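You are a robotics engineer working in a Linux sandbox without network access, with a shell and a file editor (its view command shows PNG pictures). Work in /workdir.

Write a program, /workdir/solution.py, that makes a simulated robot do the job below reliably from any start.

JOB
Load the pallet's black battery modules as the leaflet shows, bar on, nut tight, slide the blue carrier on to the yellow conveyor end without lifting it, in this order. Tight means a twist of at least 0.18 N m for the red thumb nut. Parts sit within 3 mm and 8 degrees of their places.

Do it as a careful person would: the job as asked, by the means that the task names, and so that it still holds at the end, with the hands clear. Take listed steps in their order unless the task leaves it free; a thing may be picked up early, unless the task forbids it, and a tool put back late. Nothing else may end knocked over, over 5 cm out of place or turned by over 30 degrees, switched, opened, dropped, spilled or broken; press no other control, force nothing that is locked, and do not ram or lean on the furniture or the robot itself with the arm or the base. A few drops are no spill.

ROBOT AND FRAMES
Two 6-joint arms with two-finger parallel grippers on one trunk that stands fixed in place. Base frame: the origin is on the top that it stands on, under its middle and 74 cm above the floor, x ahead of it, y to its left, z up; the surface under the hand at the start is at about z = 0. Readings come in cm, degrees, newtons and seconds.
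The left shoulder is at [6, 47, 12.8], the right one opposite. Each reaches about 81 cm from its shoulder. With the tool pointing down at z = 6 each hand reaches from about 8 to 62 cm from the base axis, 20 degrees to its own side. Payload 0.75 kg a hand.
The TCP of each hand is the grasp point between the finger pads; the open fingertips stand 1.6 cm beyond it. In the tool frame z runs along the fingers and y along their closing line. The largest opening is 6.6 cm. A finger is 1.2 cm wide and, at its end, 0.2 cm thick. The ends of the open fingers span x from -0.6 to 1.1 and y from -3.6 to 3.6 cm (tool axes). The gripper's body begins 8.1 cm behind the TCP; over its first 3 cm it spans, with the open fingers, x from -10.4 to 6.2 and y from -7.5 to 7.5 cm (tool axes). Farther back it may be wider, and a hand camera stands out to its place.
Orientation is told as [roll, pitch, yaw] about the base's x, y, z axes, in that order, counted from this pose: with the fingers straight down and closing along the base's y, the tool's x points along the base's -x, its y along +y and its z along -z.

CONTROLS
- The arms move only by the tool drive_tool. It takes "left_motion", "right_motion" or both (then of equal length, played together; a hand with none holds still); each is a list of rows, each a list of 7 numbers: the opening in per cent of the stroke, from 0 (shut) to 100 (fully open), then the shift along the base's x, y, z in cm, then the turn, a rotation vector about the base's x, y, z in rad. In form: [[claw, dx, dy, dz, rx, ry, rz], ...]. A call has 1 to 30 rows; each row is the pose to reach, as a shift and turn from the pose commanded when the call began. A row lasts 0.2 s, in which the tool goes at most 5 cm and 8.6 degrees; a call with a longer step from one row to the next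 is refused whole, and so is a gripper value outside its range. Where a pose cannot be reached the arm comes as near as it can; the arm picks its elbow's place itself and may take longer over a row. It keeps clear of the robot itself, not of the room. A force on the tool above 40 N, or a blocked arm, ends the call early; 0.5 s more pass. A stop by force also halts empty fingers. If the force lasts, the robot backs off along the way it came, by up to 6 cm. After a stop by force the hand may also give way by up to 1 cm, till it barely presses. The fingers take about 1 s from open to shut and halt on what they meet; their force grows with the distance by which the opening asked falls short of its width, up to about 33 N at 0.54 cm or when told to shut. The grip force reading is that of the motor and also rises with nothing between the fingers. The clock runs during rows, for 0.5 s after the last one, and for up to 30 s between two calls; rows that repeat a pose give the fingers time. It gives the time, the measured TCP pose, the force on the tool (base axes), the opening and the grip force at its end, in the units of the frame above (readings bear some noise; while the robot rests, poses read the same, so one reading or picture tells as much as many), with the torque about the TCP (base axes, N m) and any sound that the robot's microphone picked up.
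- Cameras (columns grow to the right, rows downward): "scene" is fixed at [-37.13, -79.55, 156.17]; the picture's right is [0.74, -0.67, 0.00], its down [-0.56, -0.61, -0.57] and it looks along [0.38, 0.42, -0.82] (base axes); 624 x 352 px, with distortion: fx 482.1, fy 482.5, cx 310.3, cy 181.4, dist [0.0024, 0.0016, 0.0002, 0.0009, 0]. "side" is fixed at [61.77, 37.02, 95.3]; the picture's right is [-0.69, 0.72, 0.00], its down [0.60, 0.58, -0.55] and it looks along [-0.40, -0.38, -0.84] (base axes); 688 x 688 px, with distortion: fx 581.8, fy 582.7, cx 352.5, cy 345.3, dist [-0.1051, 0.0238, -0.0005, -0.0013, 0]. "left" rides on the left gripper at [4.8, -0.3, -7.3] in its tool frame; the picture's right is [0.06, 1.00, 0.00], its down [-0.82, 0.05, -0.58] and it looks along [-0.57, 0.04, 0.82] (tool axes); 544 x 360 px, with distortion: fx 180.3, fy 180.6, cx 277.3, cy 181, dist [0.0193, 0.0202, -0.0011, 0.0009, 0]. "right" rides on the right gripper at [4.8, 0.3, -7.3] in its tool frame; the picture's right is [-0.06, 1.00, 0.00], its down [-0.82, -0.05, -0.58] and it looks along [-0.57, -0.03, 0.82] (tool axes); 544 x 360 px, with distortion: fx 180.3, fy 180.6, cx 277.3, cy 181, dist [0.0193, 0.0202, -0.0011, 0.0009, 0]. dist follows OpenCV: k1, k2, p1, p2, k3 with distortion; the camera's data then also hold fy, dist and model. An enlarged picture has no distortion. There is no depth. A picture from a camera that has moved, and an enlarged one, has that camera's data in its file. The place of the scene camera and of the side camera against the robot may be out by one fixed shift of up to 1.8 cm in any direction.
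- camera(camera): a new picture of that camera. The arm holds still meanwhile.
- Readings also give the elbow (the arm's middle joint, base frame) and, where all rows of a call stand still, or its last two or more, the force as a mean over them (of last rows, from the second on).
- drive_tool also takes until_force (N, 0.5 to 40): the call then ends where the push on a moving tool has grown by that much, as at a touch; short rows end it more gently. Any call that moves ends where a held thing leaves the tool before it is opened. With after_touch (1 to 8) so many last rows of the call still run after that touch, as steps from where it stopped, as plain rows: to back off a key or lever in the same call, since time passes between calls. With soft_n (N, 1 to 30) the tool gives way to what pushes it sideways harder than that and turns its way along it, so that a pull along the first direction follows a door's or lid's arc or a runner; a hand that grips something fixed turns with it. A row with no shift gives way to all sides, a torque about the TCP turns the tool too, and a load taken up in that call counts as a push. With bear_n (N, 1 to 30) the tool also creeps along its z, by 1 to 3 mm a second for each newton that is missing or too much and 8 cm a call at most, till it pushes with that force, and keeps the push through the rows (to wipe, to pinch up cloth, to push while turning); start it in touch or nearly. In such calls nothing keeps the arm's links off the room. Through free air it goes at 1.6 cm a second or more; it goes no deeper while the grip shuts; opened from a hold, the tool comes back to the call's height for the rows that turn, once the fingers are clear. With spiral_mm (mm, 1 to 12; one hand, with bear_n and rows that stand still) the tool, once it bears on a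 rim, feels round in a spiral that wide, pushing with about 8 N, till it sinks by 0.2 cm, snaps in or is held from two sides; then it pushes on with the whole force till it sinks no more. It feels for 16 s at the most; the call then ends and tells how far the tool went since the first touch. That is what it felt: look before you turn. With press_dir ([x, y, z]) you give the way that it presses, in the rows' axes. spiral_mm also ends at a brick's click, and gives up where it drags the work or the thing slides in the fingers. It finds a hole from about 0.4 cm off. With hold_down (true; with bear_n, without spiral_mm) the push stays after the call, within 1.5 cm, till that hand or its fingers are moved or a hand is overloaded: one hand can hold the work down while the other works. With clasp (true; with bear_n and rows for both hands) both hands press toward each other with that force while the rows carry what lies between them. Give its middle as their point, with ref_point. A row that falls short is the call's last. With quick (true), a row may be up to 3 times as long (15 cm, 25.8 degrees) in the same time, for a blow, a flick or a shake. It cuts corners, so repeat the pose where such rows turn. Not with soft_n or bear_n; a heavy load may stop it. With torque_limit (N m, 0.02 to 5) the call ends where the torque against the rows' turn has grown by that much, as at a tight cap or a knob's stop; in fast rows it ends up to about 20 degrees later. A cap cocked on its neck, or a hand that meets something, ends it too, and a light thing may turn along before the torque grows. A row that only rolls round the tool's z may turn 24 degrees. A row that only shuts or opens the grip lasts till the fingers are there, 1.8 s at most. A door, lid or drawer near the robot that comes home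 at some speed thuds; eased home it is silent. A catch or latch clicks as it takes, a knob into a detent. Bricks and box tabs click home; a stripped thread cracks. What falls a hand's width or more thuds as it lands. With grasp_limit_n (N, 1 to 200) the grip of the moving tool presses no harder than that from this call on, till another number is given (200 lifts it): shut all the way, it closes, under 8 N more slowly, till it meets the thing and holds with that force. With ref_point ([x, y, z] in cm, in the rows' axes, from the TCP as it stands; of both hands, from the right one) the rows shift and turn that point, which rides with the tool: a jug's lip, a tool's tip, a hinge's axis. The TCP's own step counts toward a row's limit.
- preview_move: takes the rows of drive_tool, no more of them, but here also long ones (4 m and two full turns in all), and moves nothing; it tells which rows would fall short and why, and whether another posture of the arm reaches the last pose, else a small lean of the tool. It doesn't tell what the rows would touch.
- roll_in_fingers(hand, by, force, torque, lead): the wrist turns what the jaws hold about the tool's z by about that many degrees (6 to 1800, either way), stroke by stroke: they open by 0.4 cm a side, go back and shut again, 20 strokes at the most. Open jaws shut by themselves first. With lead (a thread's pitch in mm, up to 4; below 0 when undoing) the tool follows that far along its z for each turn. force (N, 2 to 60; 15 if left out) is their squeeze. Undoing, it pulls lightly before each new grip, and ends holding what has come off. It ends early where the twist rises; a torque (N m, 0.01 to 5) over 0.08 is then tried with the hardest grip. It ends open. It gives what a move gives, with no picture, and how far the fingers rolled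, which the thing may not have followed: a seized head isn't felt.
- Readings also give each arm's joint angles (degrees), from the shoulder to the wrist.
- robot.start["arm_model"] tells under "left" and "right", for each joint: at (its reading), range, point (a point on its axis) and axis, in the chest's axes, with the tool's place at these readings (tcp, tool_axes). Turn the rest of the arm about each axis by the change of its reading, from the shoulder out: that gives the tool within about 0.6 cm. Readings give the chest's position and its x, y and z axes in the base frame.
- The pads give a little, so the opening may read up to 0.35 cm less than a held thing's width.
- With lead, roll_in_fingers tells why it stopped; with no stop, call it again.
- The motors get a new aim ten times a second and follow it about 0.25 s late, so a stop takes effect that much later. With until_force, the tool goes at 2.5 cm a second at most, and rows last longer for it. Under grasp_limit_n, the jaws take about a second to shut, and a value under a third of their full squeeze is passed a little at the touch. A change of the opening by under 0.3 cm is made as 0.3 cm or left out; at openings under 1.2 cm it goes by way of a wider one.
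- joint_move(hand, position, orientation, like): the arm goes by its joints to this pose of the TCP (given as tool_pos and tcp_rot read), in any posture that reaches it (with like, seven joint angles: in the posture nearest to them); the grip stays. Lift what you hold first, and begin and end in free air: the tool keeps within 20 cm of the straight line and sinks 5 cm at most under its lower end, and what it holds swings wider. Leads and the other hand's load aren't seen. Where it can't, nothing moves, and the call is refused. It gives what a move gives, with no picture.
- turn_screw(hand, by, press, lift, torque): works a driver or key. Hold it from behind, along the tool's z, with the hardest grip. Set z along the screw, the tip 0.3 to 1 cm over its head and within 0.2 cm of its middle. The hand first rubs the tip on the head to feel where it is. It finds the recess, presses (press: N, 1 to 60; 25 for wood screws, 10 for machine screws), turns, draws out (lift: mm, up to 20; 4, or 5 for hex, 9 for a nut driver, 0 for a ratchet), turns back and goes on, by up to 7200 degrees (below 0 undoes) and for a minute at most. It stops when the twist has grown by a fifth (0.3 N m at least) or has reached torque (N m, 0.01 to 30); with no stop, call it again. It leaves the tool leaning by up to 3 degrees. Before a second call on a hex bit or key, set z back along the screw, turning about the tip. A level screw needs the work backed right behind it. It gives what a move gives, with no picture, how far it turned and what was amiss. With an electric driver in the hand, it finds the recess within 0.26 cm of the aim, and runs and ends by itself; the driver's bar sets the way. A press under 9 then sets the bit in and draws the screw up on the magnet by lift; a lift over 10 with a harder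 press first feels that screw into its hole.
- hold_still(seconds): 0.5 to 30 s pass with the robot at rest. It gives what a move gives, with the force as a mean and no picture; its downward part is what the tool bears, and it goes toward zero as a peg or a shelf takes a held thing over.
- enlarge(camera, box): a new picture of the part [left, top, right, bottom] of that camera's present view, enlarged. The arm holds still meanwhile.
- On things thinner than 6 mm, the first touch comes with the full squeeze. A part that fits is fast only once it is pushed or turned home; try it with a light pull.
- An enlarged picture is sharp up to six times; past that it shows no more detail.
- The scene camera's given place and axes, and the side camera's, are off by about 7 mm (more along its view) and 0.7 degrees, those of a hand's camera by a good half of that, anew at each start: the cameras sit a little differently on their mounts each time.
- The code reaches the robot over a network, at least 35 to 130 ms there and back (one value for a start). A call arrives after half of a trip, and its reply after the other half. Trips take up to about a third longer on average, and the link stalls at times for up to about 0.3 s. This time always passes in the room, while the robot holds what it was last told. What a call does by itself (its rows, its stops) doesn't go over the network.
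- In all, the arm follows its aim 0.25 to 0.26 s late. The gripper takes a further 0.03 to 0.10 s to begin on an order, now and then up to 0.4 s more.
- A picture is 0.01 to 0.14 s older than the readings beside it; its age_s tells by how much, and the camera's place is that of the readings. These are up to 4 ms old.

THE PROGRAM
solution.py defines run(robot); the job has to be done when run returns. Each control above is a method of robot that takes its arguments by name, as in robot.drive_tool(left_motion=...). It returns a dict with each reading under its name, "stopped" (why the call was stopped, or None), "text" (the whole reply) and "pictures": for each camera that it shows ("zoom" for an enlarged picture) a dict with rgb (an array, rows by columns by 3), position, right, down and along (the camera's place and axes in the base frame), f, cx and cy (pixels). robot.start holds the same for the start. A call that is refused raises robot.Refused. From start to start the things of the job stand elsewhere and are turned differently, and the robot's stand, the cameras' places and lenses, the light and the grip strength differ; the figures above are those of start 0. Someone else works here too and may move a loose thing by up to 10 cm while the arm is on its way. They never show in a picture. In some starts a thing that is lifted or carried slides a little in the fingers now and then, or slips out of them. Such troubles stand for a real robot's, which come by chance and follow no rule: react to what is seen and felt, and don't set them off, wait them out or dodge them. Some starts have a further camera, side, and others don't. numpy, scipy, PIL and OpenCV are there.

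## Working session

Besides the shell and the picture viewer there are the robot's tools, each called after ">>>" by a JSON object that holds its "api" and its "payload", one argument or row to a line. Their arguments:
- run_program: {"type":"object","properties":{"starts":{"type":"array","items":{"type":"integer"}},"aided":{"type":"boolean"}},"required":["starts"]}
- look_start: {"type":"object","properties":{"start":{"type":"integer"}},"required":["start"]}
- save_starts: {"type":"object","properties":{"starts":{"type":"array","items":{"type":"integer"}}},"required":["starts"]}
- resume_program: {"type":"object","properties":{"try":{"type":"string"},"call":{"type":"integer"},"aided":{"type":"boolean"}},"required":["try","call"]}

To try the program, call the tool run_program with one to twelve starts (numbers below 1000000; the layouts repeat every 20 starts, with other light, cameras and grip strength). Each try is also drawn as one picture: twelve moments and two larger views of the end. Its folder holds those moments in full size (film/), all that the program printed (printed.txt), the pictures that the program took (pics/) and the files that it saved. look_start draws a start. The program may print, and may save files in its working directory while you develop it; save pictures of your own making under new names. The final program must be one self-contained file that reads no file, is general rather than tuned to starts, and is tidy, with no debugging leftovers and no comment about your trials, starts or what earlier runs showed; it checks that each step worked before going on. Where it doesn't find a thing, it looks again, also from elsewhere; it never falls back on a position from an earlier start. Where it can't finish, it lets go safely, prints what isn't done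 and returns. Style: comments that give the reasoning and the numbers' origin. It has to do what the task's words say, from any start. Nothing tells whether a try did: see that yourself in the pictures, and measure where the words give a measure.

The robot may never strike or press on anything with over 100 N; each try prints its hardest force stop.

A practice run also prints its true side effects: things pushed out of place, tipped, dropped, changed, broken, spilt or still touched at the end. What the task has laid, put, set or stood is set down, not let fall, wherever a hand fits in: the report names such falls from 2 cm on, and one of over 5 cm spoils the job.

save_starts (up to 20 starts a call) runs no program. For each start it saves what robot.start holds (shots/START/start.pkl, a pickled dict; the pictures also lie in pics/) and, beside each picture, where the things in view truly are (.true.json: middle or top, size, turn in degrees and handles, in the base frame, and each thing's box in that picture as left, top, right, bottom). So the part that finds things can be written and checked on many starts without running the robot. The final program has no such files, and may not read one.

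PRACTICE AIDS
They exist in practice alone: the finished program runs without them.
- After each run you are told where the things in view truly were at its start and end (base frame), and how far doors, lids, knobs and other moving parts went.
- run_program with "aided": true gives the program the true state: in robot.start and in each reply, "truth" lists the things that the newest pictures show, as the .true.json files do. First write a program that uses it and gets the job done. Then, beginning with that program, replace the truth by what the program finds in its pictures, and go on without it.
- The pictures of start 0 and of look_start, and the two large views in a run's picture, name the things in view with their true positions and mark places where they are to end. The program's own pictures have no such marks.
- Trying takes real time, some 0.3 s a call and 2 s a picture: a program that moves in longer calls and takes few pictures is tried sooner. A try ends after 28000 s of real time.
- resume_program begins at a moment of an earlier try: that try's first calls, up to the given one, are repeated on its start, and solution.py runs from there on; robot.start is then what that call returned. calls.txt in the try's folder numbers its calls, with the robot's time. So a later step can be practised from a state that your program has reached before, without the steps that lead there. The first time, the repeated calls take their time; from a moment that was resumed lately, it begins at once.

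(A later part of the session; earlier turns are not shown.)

```bash
cd /workdir && cat src/e_cell.py src/f_handler.py
```

```text
# ---------------------------------------------------------------------------------------------
# The work cell: what stands where, and how the hands get about in it

class Cell:
    FREE_Z = RIM_Z + STUD_TOP + TIP_Z + 2.0     # at this height an empty hand clears everything
    # Places from which a hand looks at the carrier to calibrate itself: cm back toward the
    # shoulder, cm aside, height, lean, roll and twist. They differ in every joint.
    STANCES = [(6, 0, 29, 12, 0, 0), (2, 6, 22, 4, -10, 40), (20, 0, 23, 28, 0, 0),
               (3, -6, 23, 16, 12, -25), (0, 0, 22, 0, 0, 10), (10, 5, 27, 20, -12, 25),
               (8, -4, 25, 10, 6, -10)]

    def __init__(self, robot):
        self.robot = robot
        self.arms = self.left, self.right = Arm(robot, "left"), Arm(robot, "right")
        self.carrier = None
        self.module, self.bar, self.nut = Module(), Bar(), Nut()
        self.loaded = []        # numbers of the filled pockets

    def seat(self, pocket, carrier=None):
        return (self.carrier if carrier is None else carrier) @ frame(place=(*POCKETS[pocket], SEAT_Z))

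    def cylinders(self):
        """All that stands up from the bench, as (pose of the top, radius, length)."""
        modules = self.module.loose + [self.seat(pocket) for pocket in self.loaded]
        post = (raised(self.carrier, STUD_TOP), POST_R, STUD_TOP + POCKET_DEPTH)
        return [post] + [(module, MODULE_R, MODULE_H) for module in modules]

    def pillars(self, but):
        """What a hand has to keep clear of, as (x, y, radius, top), but for the thing at a pose."""
        rails = [(*at(self.carrier, (x, y, 0))[:2], 1.0, RAIL_Z)
                 for x in (-RAIL_X, RAIL_X) for y in np.arange(-48, 16, 1.5)]
        return np.array(rails + [(0, 0, MAST_R, 10)] + [
            (*top[:2, 3], radius, top[2, 3]) for top, radius, _ in self.cylinders() if apart(top, but) > 1.5])

    def park(self, arm):
        """Fold an arm up in front of its own shoulder, out of the other's way."""
        home = frame(DOWN, arm.points[1] * [1, 1, 0] + (19, -6 * arm.sign, 27))
        if apart(arm.pose, home) > 3:
            self.travel(arm, home, self.FREE_Z)

    def travel(self, arm, goal, height):
        """Straight up to the height, across, and straight down to the goal."""
        if arm.unsure:
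            arm.move(raised(arm.pose, max(height - arm.pose[2, 3], 0)))
            arm.renew_command()
        path = [raised(pose, height - pose[2, 3]) for pose in (arm.pose, goal) if pose[2, 3] < height - 0.3]
        arm.move(*path, goal)

    def go(self, arm, goal, height=FREE_Z):
        self.park(self.right if arm is self.left else self.left)
        self.travel(arm, goal, height)

    def nearer(self, pose):
        """Both arms, the one nearer to a pose first."""
        return sorted(self.arms, key=lambda arm: norm(pose[:3, 3] - arm.points[1]))

    def look_down(self, arm, middle, reach):
        """A picture from above of a strip along a pose's y, `reach` to either side of it.

        The fingers leave a band free that is centred 11 degrees ahead of the camera's foot.
        """
        yaw = arm.sign * ((arm.sign * heading(middle) + 127) % 180 - 127)
        if not arm.held:
            arm.opening = STROKE
        ahead = about_z(yaw)[:, 0] * (4.8 - np.tan(np.radians(11)) * (37.3 - middle[2, 3]))
        self.go(arm, arm.drawn_in(frame(tool_axes(yaw), middle[:3, 3] * [1, 1, 0] + ahead + 30 * UP)))
        return arm.look(at(middle, rectangle(7, reach, 0, (2, 2), 1)[:, :3]), widest=400)

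    def stance(self, arm, point, back, aside, height, lean=0, roll=0, twist=0):
        """A pose from which the hand's camera faces a point, or None."""
        out = unit((point - arm.points[1]) * [1, 1, 0])
        place = point * [1, 1, 0] - back * out + aside * arm.sign * np.cross(out, UP) + height * UP
        yaw = np.degrees(np.arctan2(out[1], out[0])) - arm.sign * twist
        yaw = arm.sign * np.clip(arm.sign * yaw, -120, 45)
        axes = about_z(yaw) @ rot([np.radians(-roll * arm.sign), 0, 0]) @ tool_axes(0, lean)
        return arm.drawn_in(frame(axes, place))

    def overviews(self, arm, bearings):
        """Whole pictures of the bench: from high up by a hand, then by the fixed cameras."""
        for bearing in bearings:
            point = arm.points[1] + about_z(-arm.sign * bearing)[:, 0] * 32
            self.go(arm, self.stance(arm, point, 0, 0, 32, 15))
            yield arm.look()
        self.park(arm)
        for name in ("side", "scene"):
            if name in self.robot.start["pictures"]:
                picture = self.robot.camera(camera=name)["pictures"][name]
                yield View(picture, told_pose(picture))

    def patches(self, arm, bearings, colour, height, least):
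        """Poses of the patches of a colour that have at least that area, from view after view."""
        for view in self.overviews(arm, bearings):
            for area, outline in blobs(view, (35, 0, height), 70, colour)[:3]:
                pose = long_axis_pose(outline, height)
                if area > least and any(norm(pose[:2, 3] - a.points[1, :2]) < 62 for a in self.arms):
                    yield pose

    def sight_carrier(self, arm, guess, stance, reach):
        """Fit the carrier's rims as an uncalibrated arm sees them; None if they aren't there."""
        pose = self.stance(arm, guess[:3, 3], *stance)
        if pose is None:
            return None
        self.go(arm, pose)
        view = arm.look(at(guess, rectangle(*PLATE, 0, (3, 5), 1)[:, :3]), margin=10 + 3 * reach)
        # Up to 6 degrees of error in the camera's aim make the carrier look 12 % nearer or farther.
        starts = scan(view, guess, rim_edges(20), reach, 8, range(-9, 10, 3),
                      np.linspace(0.88, 1.12, 7), top=4)
        fit = best_of(track(view, start, spread(2, 2, 5, 5), rim_edges(40), widths=(6, 5, 4, 3, 3, 2, 2, 1.5))
                      for start in starts)
        if fit.share < 0.5 or fit.count < 180:
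            return None
        return arm, arm.q, inv(view.pose) @ fit.pose, fit.weight

    def sight_fingers(self, arm):
        """The tool's pose in the camera's frame, from the fingertips; None if they don't show."""
        edges = finger_edges(arm.width)
        view = arm.look(at(arm.pose, edges[:, :3]), past_fingers=False)
        fit = track(view, arm.pose, spread(0.4, 0.4, 0.7, 0.7), edges,
                    widths=(30, 20, 12, 8, 5, 3, 2, 2))
        return inv(view.pose) @ fit.pose if fit.share > 0.6 else None

    def get_ready(self):
        """Find the carrier, and calibrate both arms on it."""
        for arm in self.arms:
            self.park(arm)
        for patch in self.patches(self.left, (65, 85, 40), is_blue, RIM_Z - 1, 60):
            guess = frame(place=(*patch[:2, 3], RIM_Z))     # the conveyor runs across the bench
            first = self.nearer(guess)[0]
            sight = self.sight_carrier(first, guess, self.STANCES[0], 9)
            if sight:
                break
        else:
            raise Trouble("the carrier isn't to be seen")
        sights, fingers = [sight], {}
        self.carrier, _ = calibrate([first], sights, fingers, guess)
        for arm in sorted(self.arms, key=lambda arm: arm is not first):
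            for stance in self.STANCES[arm is first:]:
                known = [sight for sight in sights if sight[0] is arm]
                if len(known) >= 5 and arm in fingers:
                    break
                sight = self.sight_carrier(arm, self.carrier, stance, 3 if known else 6)
                if sight:
                    sights.append(sight)
                    if arm not in fingers and (seen := self.sight_fingers(arm)) is not None:
                        fingers[arm] = seen
                    self.carrier, misfit = calibrate(self.arms, sights, fingers, self.carrier)
            if sum(sight[0] is arm for sight in sights) < 3:
                raise Trouble(f"the {arm.side} hand's camera doesn't make out the carrier")
        print(f"Calibrated on {len(sights)} pictures, with a misfit of {misfit:.1f} sigma.")

    def see_carrier(self, view, hiding=()):
        """The carrier's pose as this view has it, or None. It may have rolled along the conveyor."""
        cov = spread(0.3, 0.15, 0.3, 0.5)
        edges = unhidden(view, self.carrier, rim_edges(60), self.cylinders() + list(hiding))
        edges = edges[view.shows(at(self.carrier, edges[:, :3]))]
        if len(edges) < 30:
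            return None
        starts = [self.carrier] + scan(view, self.carrier, edges, 2.5, 12, top=2)
        fit = best_of(track(view, start, cov, edges, widths=(4, 3, 2, 2, 1.5)) for start in starts)
        if fit.share < 0.5 or fit.count < 25:
            return None
        self.carrier = frame(about_z(heading(fit.pose)), (*fit.pose[:2, 3], RIM_Z))
        return fit.pose

    def see_stud(self, view):
        """Correct the carrier's place by the end of its stud; False if that isn't near its place."""
        edges = np.vstack([circle(UP * 0, STUD_FLAT, 32, 1), circle(UP * (STUD_FLAT - STUD_R), STUD_R, 32, 1)])
        images = [view.grey, -view.grey]        # bright steel may glare or look dull
        starts = scan(view, raised(self.carrier, STUD_TOP), edges, 0.7, 45, top=5, images=images)
        fit = best_of(track(view, start, spread(0.1, 0.02, 0.1, 0.1), edges, widths=(3, 2, 1.5), images=images)
                      for start in starts)
        if fit.count < 0.45 * len(edges):
            return False
        self.carrier = frame(self.carrier[:3, :3], (*fit.pose[:2, 3], RIM_Z))
        return True

    def see_load(self, arm):
        """Find the loaded carrier anew from above, by the pattern of its lids; gives the picture."""
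        lids = np.vstack([circle((*POCKETS[pocket], SEAT_Z + LID_Z), LID_R, 32, -1) for pocket in self.loaded])
        for along in (0, -10, 10):
            middle = self.carrier @ frame(place=(0, along, SEAT_Z))
            view = self.look_down(arm, middle, 14)
            images = self.module.images(view)
            starts = scan(view, raised(middle, -SEAT_Z), lids, 11, 9, images=images)
            fit = best_of(track(view, start, spread(0.5, 0.3, 0.3, 1), lids, widths=(4, 3, 2, 2), images=images)
                          for start in starts)
            if fit.count > 0.5 * len(lids):
                self.carrier = frame(self.carrier[:3, :3], (*fit.pose[:2, 3], RIM_Z))
                return view
        raise Trouble("the loaded carrier isn't to be seen")


# ---------------------------------------------------------------------------------------------
# Finding, taking and carrying a part

class Handler(Cell):
    HOVER = 1.5             # a carried part waits this far above its place for the last look

    def note(self, part, view, middle, reach, tops):
        """Bring the list of loose parts up to date with what a view shows round a pose."""
        seen = []
        taken = [self.seat(pocket) for pocket in self.loaded] if part is self.module else []
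        for top in tops:
            plane = frame(place=(*middle[:2, 3], top))
            for pose in part.spot(view, plane, reach, part.STANDING, part.turns, top=12):
                if all(apart(pose, other) > 3 for other in seen + taken):
                    seen.append(part.standing(view, pose))
        if part is self.module:
            part.loose = seen + [old for old in part.loose if all(apart(old, new) > 4 for new in seen)]
        elif seen:
            part.loose = seen[:1]
        return seen

    def hints(self, part):
        """Poses where a whole picture suggests such a part."""
        if part is self.module:
            yield from self.patches(self.left, (35, 0, 70), is_brown, 5, 80)
        elif part is self.nut:
            yield from self.patches(self.right, (15, 50, -15), is_red, part.tops[0], 2.5)
        else:
            plane = frame(place=(35, -20, part.tops[0]))
            for view in self.overviews(self.right, (30, 60, 0)):
                yield from scan(view, plane, part.sketch(), 32, 4, part.turns, top=2)

    def missing(self, part):
        return (len(POCKETS) - len(self.loaded) if part is self.module else 1) - len(part.loose)

    def look_for(self, part, place, steps):
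        """Look down at a place, and at these steps from it, until no part is missing."""
        for step in steps:
            middle = frame(place[:3, :3], (*at(place, (*step, 0))[:2], part.tops[0]))
            arm = self.nearer(middle)[0]
            if part is self.module:
                self.note(part, self.look_down(arm, middle, 15), middle, 17, part.tops)
            else:
                self.note(part, self.look_down(arm, middle, 9), middle, 9, part.tops)
            if self.missing(part) <= 0:
                break

    def survey(self, part):
        for place in self.hints(part):
            self.look_for(part, place, [(0, 0), (-5, 0), (5, 0)] if part is self.module else [(0, 0)])
            if part.loose:
                return
        raise Trouble(f"no {part.name} is to be seen")

    def search(self, part, place):
        """Look round the place where a part went missing: it may have been moved, or have rolled."""
        ring = [(0, 0), (-11, 0), (11, 0), (0, -15), (0, 15)]
        self.look_for(part, frame(place=place[:3, 3]), ring)

    def carry_height(self, part, source, target):
        """Height for a part's top at which it clears all that stands near its way."""
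        way = np.linspace(source[:2, 3], target[:2, 3], 60)
        tops = [top for x, y, radius, top in self.pillars(source)
                if norm(way - (x, y), axis=1).min() < radius + part.radius + 1.5]
        if part is not self.module:     # the fingers' tips hang nearly as low as these flat parts
            tops.append(RIM_Z + STUD_TOP)
        return max(tops + [RIM_Z]) + 1.8 + part.height

    def room(self, part, tool, pillars):
        near = pillars[norm(pillars[:, :2] - tool[:2, 3], axis=1) < 20]
        return clearance(at(tool, gripper_points(part.opening)), near) if len(near) else 9.0

    def plan(self, arm, part, source, target):
        """The grip with most room at both ends and the target's turn for it; None if out of reach."""
        pillars, height = self.pillars(source), self.carry_height(part, source, target)
        options = []
        for cost, grip in part.grips(source):
            for turned in (target @ frame(about_z(turn)) for turn in part.symmetry):
                ends = [source @ grip, turned @ grip]
                if all(arm.may_reach(end) for end in ends):
                    room = min(self.room(part, end, pillars) for end in ends)
                    twist = sum(abs(heading(end) + 40 * arm.sign) for end in ends)
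                    if room > 0.2:
                        options.append((cost + 3 * max(0.9 - room, 0) + 0.002 * twist, grip, turned))
        for _, grip, turned in sorted(options, key=lambda option: option[0]):
            if all(arm.reaches(raised(end, up) @ grip) for end in (turned, source)
                   for up in (height - end[2, 3], 0)):
                return grip, turned
        return None

    def bench_place(self, part):
        """A free spot that both arms reach, between the mast and the conveyor."""
        x = min((MAST_R + self.carrier[0, 3] - RAIL_X) / 2 + 2, 15)
        spots = [frame(place=(x, y, part.height)) for y in (-3, -5, -1, -7, 1, 3)]
        return max(spots, key=lambda spot: min([apart(spot, other) for other in self.module.loose] + [13]))

    def take(self, arm, part, source, grip):
        """Look at a part from just above, and grasp it; False if it stands otherwise than planned."""
        depth = -at(grip, (0, 0, TIP_Z))[2]
        arm.opening = part.opening
        self.go(arm, raised(source @ grip, depth + 2.2))
        view = arm.look(at(source, circle(UP * 0, 8 if part is self.module else 4, 12, 1)[:, :3]), margin=0)
        seen = self.note(part, view, source, 11 if part is self.module else 3, [source[2, 3]])
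        part.loose = [other for other in part.loose if other is not source]
        seen = [pose for pose in seen if apart(source, pose) < 1.2]
        if not seen:
            if self.missing(part) > 0:
                raise Mishap("it is no longer where it was")
            return False
        found = min((seen[0] @ frame(about_z(turn)) for turn in part.symmetry),
                    key=lambda pose: norm(gap(source, pose)[3:]))
        if part is self.nut:
            found = frame(source[:3, :3], found[:3, 3])
        tool = found @ grip
        if norm(gap(source, found)[3:]) > np.radians(8) or self.room(part, tool, self.pillars(found)) < 0.1:
            return False
        part.loose = [other for other in part.loose if other is not seen[0]]
        arm.move(raised(tool, depth + 0.7), tool, speed=2.5)
        arm.settle(tool, within=0.2 if part is self.module else 0.1)
        in_hand = inv(arm.pose) @ found
        arm.grip(part.width - SQUEEZE)
        if not arm.holds(part.width):
            raise Mishap("the fingers missed it")
        arm.held, arm.in_hand = part, in_hand
        return True

    def see_held(self, arm, points=np.zeros((0, 3))):
        """A picture of the held part and of these points; brings arm.in_hand up to date.

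        Between two pads a part slides along them, or swings about their closing line.
        """
        part, expected = arm.held, arm.pose @ arm.in_hand
        ring = circle(UP * 0, part.width / 2 + 0.6, 8, 1)[:, :3]
        view = arm.look(np.vstack([at(expected, ring), points]))
        for swing in (0, 15, -15):
            guess = arm.pose @ frame(rot([0, np.radians(swing), 0])) @ arm.in_hand
            seen = part.spot(view, guess, 2, part.HELD, part.held_turns, np.linspace(0.8, 1.1, 7))
            if seen:
                arm.in_hand = inv(arm.pose) @ seen[0]
                break
        return view

    def carry(self, arm, goal, points=np.zeros((0, 3))):
        """Carry the held part over everything in between to above a pose, and look at it there."""
        source = arm.pose @ arm.in_hand
        height = self.carry_height(arm.held, source, goal)
        above = arm.holding(raised(goal, height - goal[2, 3]))
        self.go(arm, above, above[2, 3])
        return self.see_held(arm, points)

    def let_go(self, arm):
        """Ease the push first, or the hand would spring on when the fingers open."""
        part = arm.held
        arm.move(arm.pose, pressing=True)
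        arm.grip(part.opening)
        arm.move(raised(arm.pose, part.depths[0] + 1.5), speed=2.5)

    def set_down(self, arm, spot):
        """Stand the held part on the bench."""
        part = arm.held
        self.carry(arm, spot)
        arm.move(arm.holding(raised(spot, self.HOVER)))
        arm.press(arm.holding(spot), 5)
        spot = levelled(arm.pose @ arm.in_hand)
        self.let_go(arm)
        part.loose.append(spot)

    def put_aside(self, arm):
        """Free a hand of its part, turned as it is."""
        turn = levelled(arm.pose @ arm.in_hand)[:3, :3]
        self.set_down(arm, frame(turn, self.bench_place(arm.held)[:3, 3]))

    def fetch(self, part, target, fit):
        """Bring a part to its place and have fit(arm, target) put it in.

        One arm takes it all the way if it can; else it changes hands on the bench.
        """
        for _ in range(12):
            if not part.loose:
                self.survey(part)
            source = min(part.loose, key=lambda pose: (pose[2, 3] > part.height + 2, apart(pose, target)))
            near, far = self.nearer(target)
            bench = self.bench_place(part)
            for arm, goal in (near, target), (far, target), (far, bench), (near, bench):
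                if plan := self.plan(arm, part, source, goal):
                    break
            else:
                raise Trouble(f"a {part.name} stands where no hand can take it")
            try:
                if self.take(arm, part, source, plan[0]):
                    (fit if goal is target else self.set_down)(arm, plan[1])
                    if goal is target:
                        return
            except Mishap as mishap:
                print(f"The {part.name}: {mishap}.")
                if arm.held:
                    self.put_aside(arm)
                else:
                    arm.grip(part.opening)
                    self.search(part, arm.pose)
        raise Trouble(f"the {part.name} couldn't be brought to its place")
```

```bash
cd /workdir && cat src/g_job.py; cat dev/shim.py dev/ed.py dev/rp.py dev/mkresume.py build.sh; ls runs | tail -30
```

```text
# ---------------------------------------------------------------------------------------------
# The job

class Job(Handler):
    TWIST = 0.26            # N m: well over the 0.18 asked for, and under the 0.33 at which the pads slip
    STROKE_END = 150        # degrees: the wrist turns from minus this to plus this, of its 175

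    def insert_module(self, arm, seat, pocket):
        """Aim the module's foot at the pocket, both seen in one picture, and press it home."""
        self.carry(arm, seat)
        for _ in range(3):
            tool = arm.holding(seat)
            if not arm.may_reach(tool) or self.room(self.module, tool, self.pillars(seat)) < 0:
                raise Mishap("it sits askew in the fingers")
            arm.move(arm.holding(raised(seat, POCKET_DEPTH + self.HOVER)), speed=3)
            view = self.see_held(arm, at(seat, circle(-UP * SEAT_Z, 7, 8, 1)[:, :3]))
            seat = self.seat(pocket, self.see_carrier(view, [(arm.pose @ arm.in_hand, MODULE_R, MODULE_H)]))
            arm.settle(arm.holding(raised(seat, POCKET_DEPTH + 0.6)), at(arm.in_hand, -UP * MODULE_H), 0.12)
            arm.press(arm.holding(seat), 7)
            self.see_held(arm)
            # On the rim it would stand 1.4 cm or more too high.
            if abs((arm.pose @ arm.in_hand)[2, 3] - seat[2, 3]) < 0.5:
                self.let_go(arm)
                self.loaded.append(pocket)
                return
        raise Mishap("it won't go into its pocket")

    def load_modules(self):
        """Fill the pockets, then look at all of them; what is amiss is taken and put in again."""
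        part = self.module
        for _ in range(3):
            for pocket in range(len(POCKETS)):
                if pocket not in self.loaded:
                    self.fetch(part, self.seat(pocket), lambda arm, seat: self.insert_module(arm, seat, pocket))
            view = self.see_load(self.nearer(self.carrier)[0])
            part.loose = []
            for pocket in range(len(POCKETS)):
                seat = self.seat(pocket)
                seen = part.spot(view, seat, 1.5, part.STANDING)
                if not seen or norm(gap(seat, seen[0])[:3]) > 0.6 or abs(heading(inv(seat) @ seen[0])) > 6:
                    self.loaded.remove(pocket)
                    part.loose += [levelled(pose) for pose in seen[:1]]
                    if not seen:
                        self.search(part, seat)
            if len(self.loaded) == len(POCKETS):
                return
        raise Trouble("the modules don't all sit as the leaflet shows")

    def aim_at_stud(self, arm, place, aside):
        """Hold the part beside the stud, so that one picture has both; gives the place, corrected."""
        on_carrier = inv(self.carrier) @ place
        for again in (False, True):
            if again:
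                self.see_load(arm)
            place = self.carrier @ on_carrier
            view = self.carry(arm, frame(place=aside) @ place, at(self.carrier, circle(UP * STUD_TOP, 1.3, 8, 1)[:, :3]))
            if self.see_stud(view):
                break
        return self.carrier @ on_carrier

    def lay_bar(self, arm, place):
        """The hole clears the stud by 2.5 mm a side; then the post's chamfer leads it home."""
        ahead = about_z(heading(arm.holding(place)))[:, 0]
        over = STUD_TOP - SEAT_Z
        for force in (9, 13, 17):
            place = self.aim_at_stud(arm, place, 2.5 * ahead + (-4.6, 0, 0))
            arm.move(arm.holding(raised(place, over + self.HOVER)), speed=2)
            arm.settle(arm.holding(raised(place, over + 0.7)), arm.in_hand[:3, 3], 0.12)
            arm.press(arm.holding(place), force)
            self.see_held(arm)
            # On the chamfer it would lie 0.65 cm or more too high.
            if abs((arm.pose @ arm.in_hand)[2, 3] - place[2, 3]) < 0.35:
                self.let_go(arm)
                return
        raise Mishap("it won't go over the post")

    def fit_bar(self):
        self.fetch(self.bar, raised(self.carrier, SEAT_Z + BAR_T), self.lay_bar)

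    def start_nut(self, arm, place):
        """Slip the nut over the stud as far as its thread; it stays there by itself."""
        ahead = about_z(heading(arm.holding(place)))[:, 0]
        for force in (6, 8, 10):
            place = self.aim_at_stud(arm, place, 1.8 * ahead)
            arm.move(arm.holding(raised(place, 0.8)), speed=1.5)
            arm.settle(arm.holding(raised(place, 0.45)), at(arm.in_hand, -UP * NUT_H), 0.05)
            arm.press(arm.holding(raised(place, -NUT_FREE)), force)
            self.see_held(arm)
            nut = arm.pose @ arm.in_hand
            if nut[2, 3] < place[2, 3] - NUT_FREE / 2 and apart(nut, place) < 0.4:
                arm.move(arm.pose, pressing=True)
                arm.grip(self.nut.opening)
                self.tighten(arm, nut)
                return
        raise Mishap("it won't go over the stud")

    def see_nut(self, arm, nut):
        view = arm.look(at(nut, circle(UP * 0, 2.4, 8, 1)[:, :3]))
        seen = self.nut.spot(view, levelled(nut), 1.2, self.nut.STANDING, scales=(0.92, 1, 1.08))
        if not seen:
            raise Mishap("it isn't on the stud")
        return levelled(seen[0])

    def tighten(self, arm, nut):
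        """Run the nut down by strokes of the wrist, each centred anew, and pull it tight."""
        part, friction = self.nut, []
        seated = RIM_Z + SEAT_Z + BAR_T + NUT_H

        def twist():
            return arm.reply[arm.side + "_torque"][2]

        for _ in range(14):                 # its 8 mm of M8 thread take 8 strokes
            arm.move(raised(arm.pose, 1))   # so that the fingertips don't sweep the bar round
            arm.roll(-self.STROKE_END - arm.wrist)
            nut = self.see_nut(arm, nut)
            tool = frame(tool_axes(heading(arm.pose)), nut[:3, 3] + UP * (TIP_Z - part.depths[0]))
            arm.settle(tool, within=0.13)
            arm.grip(part.width - SQUEEZE)
            best = 0
            if arm.roll(self.STROKE_END - arm.wrist, torque_limit=0.12):
                friction.append(twist())
            else:
                # Seated, its twist grows by 0.005 N m a degree. Two readings halve the noise.
                readings = [0]
                while best < self.TWIST and len(readings) < 14 and arm.wrist < 168:
                    arm.roll(5)
                    readings.append(twist() - np.median(friction + [0.05]))
                    best = max(best, np.mean(readings[-2:]))
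                    if readings[-1] < best - 0.1:
                        break               # the pads have slipped over a lobe
            arm.grip(part.opening)
            if best > self.TWIST - 0.04:
                nut = self.see_nut(arm, nut)
                if nut[2, 3] < seated + 0.35:
                    print(f"The nut is down on the bar, and tight with {best:.2f} N m.")
                    arm.move(raised(arm.pose, 4), speed=2.5)
                    arm.roll(-arm.wrist)
                    return
                break
        arm.move(raised(arm.pose, 4), speed=2.5)
        arm.roll(-arm.wrist)
        raise Trouble("the nut doesn't come tight on the bar")

    def fit_nut(self):
        self.fetch(self.nut, raised(self.carrier, STUD_TOP + NUT_H), self.start_nut)

    def find_end(self, arm):
        """The carrier's place at the yellow stop, looked for down the conveyor."""
        for along in (-2.5, -1.7, -3.3):
            middle = self.carrier @ frame(place=(0, along * PLATE[1], STOP_Z - RIM_Z))
            view = self.look_down(arm, middle, 22)
            for _, outline in blobs(view, middle[:3, 3], 28, is_yellow)[:3]:
                x, y = ((outline - middle[:2, 3]) @ middle[:2, :2]).T
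                # Only the stop lies between the rails. Its back is the edge that nothing mirrors.
                across = y[abs(x) < 5]
                back = across[across < across.min(initial=99) + 0.6]
                if len(back) > 25 and view.shows(at(middle, [(0, back.min() - 1, 0)])).all():
                    return middle @ frame(place=(0, back.mean() + STOP_T + PLATE[1], RIM_Z - STOP_Z))
        raise Trouble("the yellow end isn't to be seen")

    def follow_nut(self, arm):
        """Find the clamped carrier from above, by the nut on its axis."""
        for along in (0, -10, 10):
            top = self.carrier @ frame(place=(0, along, SEAT_Z + BAR_T + NUT_H))
            seen = self.nut.spot(self.look_down(arm, top, 11), top, 11, self.nut.STANDING)
            if seen:
                self.carrier = frame(self.carrier[:3, :3], (*seen[0][:2, 3], RIM_Z))
                return
        raise Trouble("the loaded carrier isn't to be seen")

    def send_off(self):
        """Hold the carrier by its bar and walk it up to the stop, at the height where it stands."""
        arm = self.right
        end = self.find_end(arm)
        # Across the bar between the two leading pairs of modules, the fingertips just above them.
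        grip = frame(tool_axes(90), (0, (POCKETS[0][1] + POCKETS[1][1]) / 2, SEAT_Z + 0.15 + TIP_Z))
        for _ in range(4):
            self.follow_nut(arm)
            if at(inv(end), self.carrier[:3, 3])[1] < 0.3:
                print("The carrier stands on the yellow end, against the stop.")
                return
            tool, arm.opening = self.carrier @ grip, STROKE
            self.go(arm, raised(tool, 2))
            arm.move(tool, speed=1.5)
            arm.settle(tool, within=0.15)
            arm.grip(BAR_W - SQUEEZE)
            if arm.holds(BAR_W):
                in_hand = inv(arm.pose) @ self.carrier
                # 5 cm a second; the last cm at half that, and 0.8 cm of the soft joints' give more.
                for short, speed in (1.0, 1.0), (-0.8, 0.4):
                    arm.move(end @ frame(place=(0, short, -0.2)) @ inv(in_hand), speed=speed, pressing=True)
                self.carrier = frame(end[:3, :3], (*(arm.pose @ in_hand)[:2, 3], RIM_Z))
            arm.grip(STROKE)
            arm.move(raised(arm.pose, 3), speed=1.5)
        raise Trouble("the carrier doesn't stay at the stop")

    def withdraw(self):
        """Set down what a hand still holds, and take both hands clear."""
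        for arm in self.arms:
            if arm.held:
                self.put_aside(arm)
        for arm in self.arms:
            arm.grip(max(arm.opening, min(arm.width + 0.9, STROKE)))
            self.park(arm)


def run(robot):
    job = Job(robot)
    steps = [("finding the carrier", job.get_ready), ("loading the modules", job.load_modules),
             ("putting the bar on", job.fit_bar), ("tightening the nut", job.fit_nut),
             ("sliding the carrier", job.send_off)]
    for number, (_, step) in enumerate(steps):
        try:
            step()
        except (Trouble, Mishap, robot.Refused) as trouble:
            print(f"Stopped: {trouble}. Not done: {', '.join(name for name, _ in steps[number:])}.")
            break
    try:
        job.withdraw()
    except (Mishap, robot.Refused) as trouble:
        print(f"The hands couldn't be taken clear: {trouble}.")


# ======================= DEV SHIM =======================
import pickle, traceback, functools
np.set_printoptions(precision=2, suppress=True, linewidth=200)
LOG, CALLS, TRUTH, VIEWS = [], [], [], []
def say(*a): LOG.append(f"[{len(CALLS):3d}] " + " ".join(str(x) for x in a))
def P(p): return "None" if p is None else f"{p[:3,3]} h{heading(p):.1f} t{tilt(p):.1f}"
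def true(name, near):
    c = [t for t in TRUTH if name in t["name"]]
    if not c: return ""
    t = min(c, key=lambda t: norm(np.array(t["centre"]) - near))
    return f"| err {near - np.array(t['centre'])} trueyaw {t['yaw']+90:.0f} tilt {t['tilt']}"
class Rec:
    def __init__(s, robot):
        s.r, s.start, s.Refused = robot, robot.start, robot.Refused
    def __getattr__(s, name):
        def call(**k):
            try: rep = getattr(s.r, name)(**k)
            except s.Refused as e:
                CALLS.append((name, k, str(e))); say("REFUSED", name, e); raise
            CALLS.append((name, k, dict(rep)))
            th = rep.get("truth")
            if th is not None and rep.get("pictures"): TRUTH[:] = th
            if rep.get("stopped"): say("STOPPED", name, rep["stopped"])
            txt = rep.get("text", "")
            for ln in txt.split("\n"):
                if False and not ln.startswith(("left_", "right_", "chest", "truth", "t:")) or "sound" in ln.lower() or "heard" in ln.lower(): say("   text:", ln[:300])
            return rep
        return call
def wrap(cls, name, fmt):
    if not hasattr(cls, name): return
    f = getattr(cls, name)
    @functools.wraps(f)
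    def g(s, *a, **k):
        FITS.clear()
        r = f(s, *a, **k)
        try:
            m = fmt(s, r, *a, **k)
            if m: say(name, m)
        except Exception as e: say(name, "fmt error", repr(e))
        return r
    setattr(cls, name, g)
FITS = []
_track = track
def track(view, expected, cov, edges, *a, **k):
    f = _track(view, expected, cov, edges, *a, **k); FITS.append(f); VIEWS.append((len(CALLS), view, f, edges)); return f
def FS(): return " ".join(f"{f.count}/{f.share:.2f}" for f in FITS[:8])
def mv(s, r, *w, **k):
    e = gap(w[-1], s.pose)
    return f"{s.side[0]} t={s.reply['t']:.0f} to {P(w[-1])} err {e[:3]} {np.degrees(norm(e[3:])):.1f}deg F{np.array(s.reply[s.side+'_ft_force'])} w{s.width}"
wrap(Arm, "move", mv)
wrap(Arm, "roll", lambda s, r, d, **k: f"{d:.0f} t={s.reply['t']:.0f} wrist {s.wrist:.0f} F{np.array(s.reply[s.side+'_ft_force'])} T{s.reply[s.side+'_torque'][2]} w{s.width}")
wrap(Arm, "renew_command", lambda s, r: f"{s.side[0]} unsure {s.unsure} slack {np.degrees(s.slack)}")
wrap(Arm, "grip", lambda s, r, o, **k: f"{s.side[0]} {o:.1f} -> {s.width} f{s.reply[s.side+'_finger_force']}")
wrap(Cell, "sight_carrier", lambda s, r, arm, *a: FS() + " " + (P(arm.pose @ arm.mount @ r[2]) if r else "None"))
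wrap(Cell, "sight_fingers", lambda s, r, arm: FS() + (f" {gap(np.eye(4), arm.told_mount @ r)}" if r is not None else " None"))
wrap(Cell, "get_ready", lambda s, r: P(s.carrier) + true("carrier", s.carrier[:3,3] + (0,0,3.3)) + "".join(f"\n   {np.degrees(a.offset)} {gap(a.told_mount, a.mount)[:3]} {np.degrees(gap(a.told_mount, a.mount)[3:])}" for a in s.arms))
wrap(Cell, "see_carrier", lambda s, r, *a, **k: FS() + " " + P(r) + (true("carrier", r[:3,3] + (0,0,3.3)) if r is not None else ""))
NAMES = {"module": "module", "bar": "hold-down bar", "nut": "nut"}
def tr(part, m): return true(NAMES[part.name], at(m, (0, 0, -part.height / 2)))
wrap(Handler, "note", lambda s, r, part, *a, **k: part.name + " " + FS() + "".join("\n        " + P(m) + tr(part, m) for m in r))
_sh = Handler.see_held
def see_held(s, arm, *a, **k):
    ih = arm.in_hand; FITS.clear()
    v = _sh(s, arm, *a, **k)
    g = gap(ih, arm.in_hand); p = arm.pose @ arm.in_hand
    say("see_held", arm.held.name, FS(), "None" if ih is arm.in_hand else P(p) + f" inhand {arm.in_hand[:3,3]} d{g[:3]} {np.degrees(g[3:]).round(1)}", tr(arm.held, p))
    return v
Handler.see_held = see_held
wrap(Cell, "see_stud", lambda s, r, *a, **k: FS() + f" {r} " + P(s.carrier) + true("carrier", s.carrier[:3,3] + (0,0,3.3)))
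wrap(Cell, "see_load", lambda s, r, *a, **k: FS() + " " + P(s.carrier) + true("carrier", s.carrier[:3,3] + (0,0,3.3)))
wrap(Job, "follow_nut", lambda s, r, *a, **k: FS() + " " + P(s.carrier) + true("carrier", s.carrier[:3,3] + (0,0,3.3)))
wrap(Job, "see_nut", lambda s, r, *a, **k: FS() + " " + P(r) + tr(s.nut, r))
wrap(Job, "find_end", lambda s, r, *a, **k: FS() + " " + P(r))
_print = print
def print(*a): say("PRINT", *a); _print(*a)
_run = run
def run(robot, save=True):
    try: _run(Rec(robot))
    except Exception: say(traceback.format_exc()); print(traceback.format_exc()[-900:])
    if save:
        open("log.txt", "w").write("\n".join(LOG) + "\n")
        pickle.dump((dict(robot.start), CALLS), open("calls.pkl", "wb"))
def sub(f,a,b,c=1):
    f='/workdir/'+f
    s=open(f).read(); assert s.count(a)>=1,(f,a); open(f,'w').write(s.replace(a,b) if c==0 else s.replace(a,b,c))
def between(f,a,b,new):
    f='/workdir/'+f
    s=open(f).read(); i=s.index(a); j=s.index(b,i) if b else len(s); open(f,'w').write(s[:i]+new+s[j:])
"""Replay a recorded run through the current code (with the shim). from rp import *"""
import pickle,sys,glob,types,cv2,numpy as np
sys.path.insert(0,'/workdir/dev')
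from plot import grid
class End(BaseException): pass
def calls(run): return pickle.load(open(glob.glob(f'/workdir/runs/{run}*/calls.pkl')[0],'rb'))
def load(own=None):
    m=types.ModuleType('s')
    src=open(glob.glob(f'/workdir/runs/{own}*/solution.py')[0]).read() if own else open('/workdir/dev/sol.py').read()+open('/workdir/dev/shim.py').read()
    exec(compile(src,'sol','exec'),m.__dict__);return m
def replay(run,stop=10**9,own=False,m=None):
    start,C=calls(run);m=m or load(run if own else None)
    class Refused(Exception): pass
    class Fake:
        def __init__(s): s.start,s.Refused,s.k=start,Refused,0
        def __getattr__(s,name):
            def call(**k):
                if s.k>=min(len(C),stop): raise End
                n,_,rep=C[s.k]
                if n!=name: print('diverged at',s.k,n,name); raise End
                s.k+=1
                if isinstance(rep,str): raise Refused(rep)
                return rep
            return call
    J=m.Job.__init__
    def init(s,*a): m.JOB=s;J(s,*a)
    m.Job.__init__=init
    try: m.run(Fake(),save=False)
    except End: pass
    return m
def pic(C,n):
    return np.asarray(list(C[n-1][2]['pictures'].values())[0]['rgb'])
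def draw(m,v,pose,E,gamma=.7,col=(255,0,0),im=None):
    if im is None: im=(255*(v.rgb/255)**gamma*(0.7+0.3*v.free[...,None])).astype(np.uint8).copy()
    if pose is not None:
        for p in v.pix(m.at(pose,E[:,:3])): cv2.circle(im,(int(p[0]*16),int(p[1]*16)),10,col,-1,cv2.LINE_AA,4)
    return im
def show(m,ns,cols=3,gamma=.7,k=0):
    ims=[]
    for n in ns:
        V=[x for x in m.VIEWS if x[0]==n];im=None
        groups={}
        for _,v,f,E in V: groups.setdefault(round(float(np.abs(E[:,:2]).max())),[]).append((v,f,E))
        for g,col in zip(groups.values(),[(255,0,0),(0,255,0),(255,255,0),(255,0,255)]*3):
            v,f,E=max(g,key=lambda x:x[1].count);im=draw(m,v,f.pose,E,gamma,col,im)
        cv2.putText(im,str(n),(5,20),0,.6,(255,255,0),2);ims.append(im)
    grid(ims,cols,rgb=True)
"""mkresume.py run step|call [next]: dev/state.py lets solution.py go on from the start of Job.<step> (or own call number) in that run."""
import sys,copy,base64,zlib; sys.path.insert(0,'/workdir/dev')
from rp import *
run,step=sys.argv[1:3]
m=load(run); snap={}
def plain(o,skip): return {k:copy.deepcopy(v) for k,v in vars(o).items() if k not in skip}
def take(s):
    snap.update(call=len(m.CALLS),arms=[plain(a,('robot','whole','reply')) for a in s.arms],
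        job=plain(s,('robot','arms','left','right','module','bar','nut')),loose=[p.loose for p in (s.module,s.bar,s.nut)])
if step.isdigit():
    replay(run,m=m,stop=int(step)); take(m.JOB); step=sys.argv[3]
else:
    def g(s,*a): take(s); raise End
    setattr(m.Job,step,g); replay(run,m=m)
if hasattr(m,'SNAP'): snap['start']=m.SNAP['start']; snap['call']+=m.SNAP['call']
else:
    st=calls(run)[0]
    snap['start']={k:v for k,v in st.items() if k not in('pictures','truth','text')}
    snap['start']['pictures']={n:{k:(v if k!='rgb' else np.asarray(v).shape) for k,v in p.items()} for n,p in st['pictures'].items()}
blob=base64.b64encode(zlib.compress(pickle.dumps(snap))).decode()
open('/workdir/dev/state.py','w').write(f'''

import base64, zlib
SNAP = pickle.loads(zlib.decompress(base64.b64decode({blob!r})))
_init = Job.__init__
def init(s, robot):
    now = robot.start
    st = dict(SNAP["start"]); st["pictures"] = {{n: dict(p, rgb=np.zeros(p["rgb"])) for n, p in st["pictures"].items()}}
    robot.start = st
    _init(s, robot)
    for arm, d in zip(s.arms, SNAP["arms"]):
        vars(arm).update(d)
        if "t" in now: arm.reply = now
    vars(s).update(SNAP["job"])
    for p, l in zip((s.module, s.bar, s.nut), SNAP["loose"]): p.loose = l
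Job.__init__ = init
for name in ("get_ready", "load_modules", "fit_bar", "fit_nut", "send_off"):
    if name == {step!r}: break
    setattr(Job, name, lambda s: None)
''')
print('resume at call',snap['call'])
#!/bin/bash
# build.sh [shim]  -> solution.py
cd /workdir
cat src/[a-z]_*.py > dev/sol.py
if [ -n "$1" ]; then cat dev/sol.py "$@" > solution.py; else cp dev/sol.py solution.py; fi
python3 -m py_compile solution.py
002_start1
003_start9
004_start9
005_start3
005_start9
006_start29
007_start3
008_start26
008_start31
009_start26
010_start26
011_start21
011_start26
012_start21
013_start20
013_start27
013_start31
013_start32
013_start33
013_start34
```

```bash
cd /workdir && cat dev/notes.py dev/evn.py dev/q4.py; ls dev; cat dev/plot.py | head -40
```

```text
"""collect all note() calls for modules from runs -> dev/notes.pkl"""
import sys; sys.path.insert(0,'/workdir/dev')
from rp import *
import os
out=pickle.load(open('/workdir/dev/notes.pkl','rb')) if os.path.exists('/workdir/dev/notes.pkl') else {}
for run in sys.argv[1:]:
    m=load(run); m.print=lambda *a:None
    N=m.Handler.note
    def note(s,part,view,middle,reach,tops):
        n=len(m.CALLS); rep=m.CALLS[-1][2]
        out[(run,n)]=dict(part=part.name,pic=list(rep['pictures'].values())[0],pose=view.pose,free=view.free.astype(np.uint8),middle=middle,reach=reach,tops=tops,truth=rep.get('truth'),loaded=[s.seat(p) for p in s.loaded],loose=list(part.loose))
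        return N(s,part,view,middle,reach,tops)
    m.Handler.note=note
    replay(run,m=m)
pickle.dump(out,open('/workdir/dev/notes.pkl','wb')); print(len(out))
import sys; sys.path.insert(0,'/workdir/dev')
from rp import *
from multiprocessing import Pool
m=load(); D=pickle.load(open('/workdir/dev/notes.pkl','rb'))
def one(key):
    d=D[key]
    if d['part']!='module': return []
    v=m.View(d['pic'],d['pose']); v.free=d['free'].astype(np.float32); part=m.Module(); res=[]
    T=[np.array(t['centre'])+(0,0,4.3) for t in d['truth'] if 'module' in t['name']]
    for top in d['tops']:
        m.VIEWS.clear()
        poses=part.spot(v,m.frame(place=(*d['middle'][:2,3],top)),d['reach'],part.STANDING,top=12)
        for p in poses:
            f=[x[2] for x in m.VIEWS if np.allclose(x[2].pose[:3,3],p[:3,3])][0]
            e=min((p[:3,3]-t for t in T),key=np.linalg.norm,default=np.array([9,9,9]))
            res.append((key,p,f.count,f.share,e))
    return res
if __name__=='__main__':
    R=sum(Pool(2).map(one,list(D)),[])
    pickle.dump(R,open('/workdir/dev/evn.pkl','wb'))
    ok=[r for r in R if np.linalg.norm(r[4])<1.0]; bad=[r for r in R if np.linalg.norm(r[4])>=1.0]
    print('true',len(ok),'share pct',np.percentile([r[3] for r in ok],[0,1,3,5,10,50]))
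    print('false',len(bad))
    for r in bad: print(r[0],r[2],round(r[3],2),r[1][:3,3].round(1),r[4].round(1))
import sys; sys.path.insert(0,'/workdir/dev')
from rp import *
ims=[]
for s in (20,27,31,32,33,34):
    run=f'013_start{s}'
    m=load(run); m.print=lambda *a:None
    SL=m.Cell.see_load
    def sl(self,arm):
        v=SL(self,arm); im=None
        for p in range(8):
            seat=self.seat(p); m.FITS.clear()
            seen=self.module.spot(v,seat,1.5,self.module.STANDING)
            print(s,len(m.CALLS),p,m.FS(),[ (m.gap(seat,x)[:3].round(2),round(m.heading(m.inv(seat)@x))) for x in seen[:1]])
            im=draw(m,v,seen[0] if seen else seat,self.module.edges(v,seat),col=(0,255,0) if seen else (255,0,0),im=im)
        ims.append(im); raise End
    m.Cell.see_load=sl
    replay(run,m=m)
grid(ims,2,rgb=True)
an_j.py
an_j2.py
ba.py
cal1.py
cal2.py
e1.py
e2.py
e3.py
ed.py
evlid.py
evn.pkl
evn.py
geo.py
lagdata.py
meas1.py
meas2.py
meas3.py
mkresume.py
mv.py
notes.pkl
notes.py
plot.py
q1.py
q2.py
q3.py
q4.py
q5.py
rp.py
shim.py
sol.py
spots.py
state.py
t1.py
t2.py
trk.py
x1.py
xlib.py
import numpy as np,cv2
def panel(series,title='',w=260,h=190,line=False):
    im=np.full((h,w,3),255,np.uint8)
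    X=np.concatenate([np.asarray(s[0],float) for s in series]);Y=np.concatenate([np.asarray(s[1],float) for s in series])
    x0,x1,y0,y1=np.nanmin(X),np.nanmax(X)+1e-9,np.nanmin(Y),np.nanmax(Y)+1e-9
    f=lambda x,y:(int(10+(x-x0)/(x1-x0)*(w-20)),int(h-15-(y-y0)/(y1-y0)*(h-35)))
    cv2.line(im,f(x0,0),f(x1,0),(200,200,200));cv2.line(im,f(0,y0),f(0,y1),(200,200,200))
    for s,c in zip(series,[(200,0,0),(0,0,220),(0,150,0),(0,0,0),(200,0,200),(0,170,170)]):
        P=[f(x,y) for x,y in zip(*s) if np.isfinite(x+y)]
        for p in P: cv2.circle(im,p,1,c,-1)
        if line: cv2.polylines(im,[np.array(P)],False,c)
    cv2.putText(im,f'{title} y[{y0:.2f},{y1:.2f}]',(2,12),0,.4,(0,0,0));cv2.putText(im,f'x[{x0:.2f},{x1:.2f}]',(2,h-2),0,.4,(0,0,0))
    cv2.rectangle(im,(0,0),(w-1,h-1),(0,0,0));return im
def grid(ims,cols,path='/workdir/v/a.png',rgb=False):
    h=max(i.shape[0] for i in ims);w=max(i.shape[1] for i in ims)
    W=np.zeros((h*((len(ims)+cols-1)//cols),w*cols,3),np.uint8)
    for k,i in enumerate(ims): W[(k//cols)*h:(k//cols)*h+i.shape[0],(k%cols)*w:(k%cols)*w+i.shape[1]]=i
    cv2.imwrite(path,W[...,::-1] if rgb else W)
```

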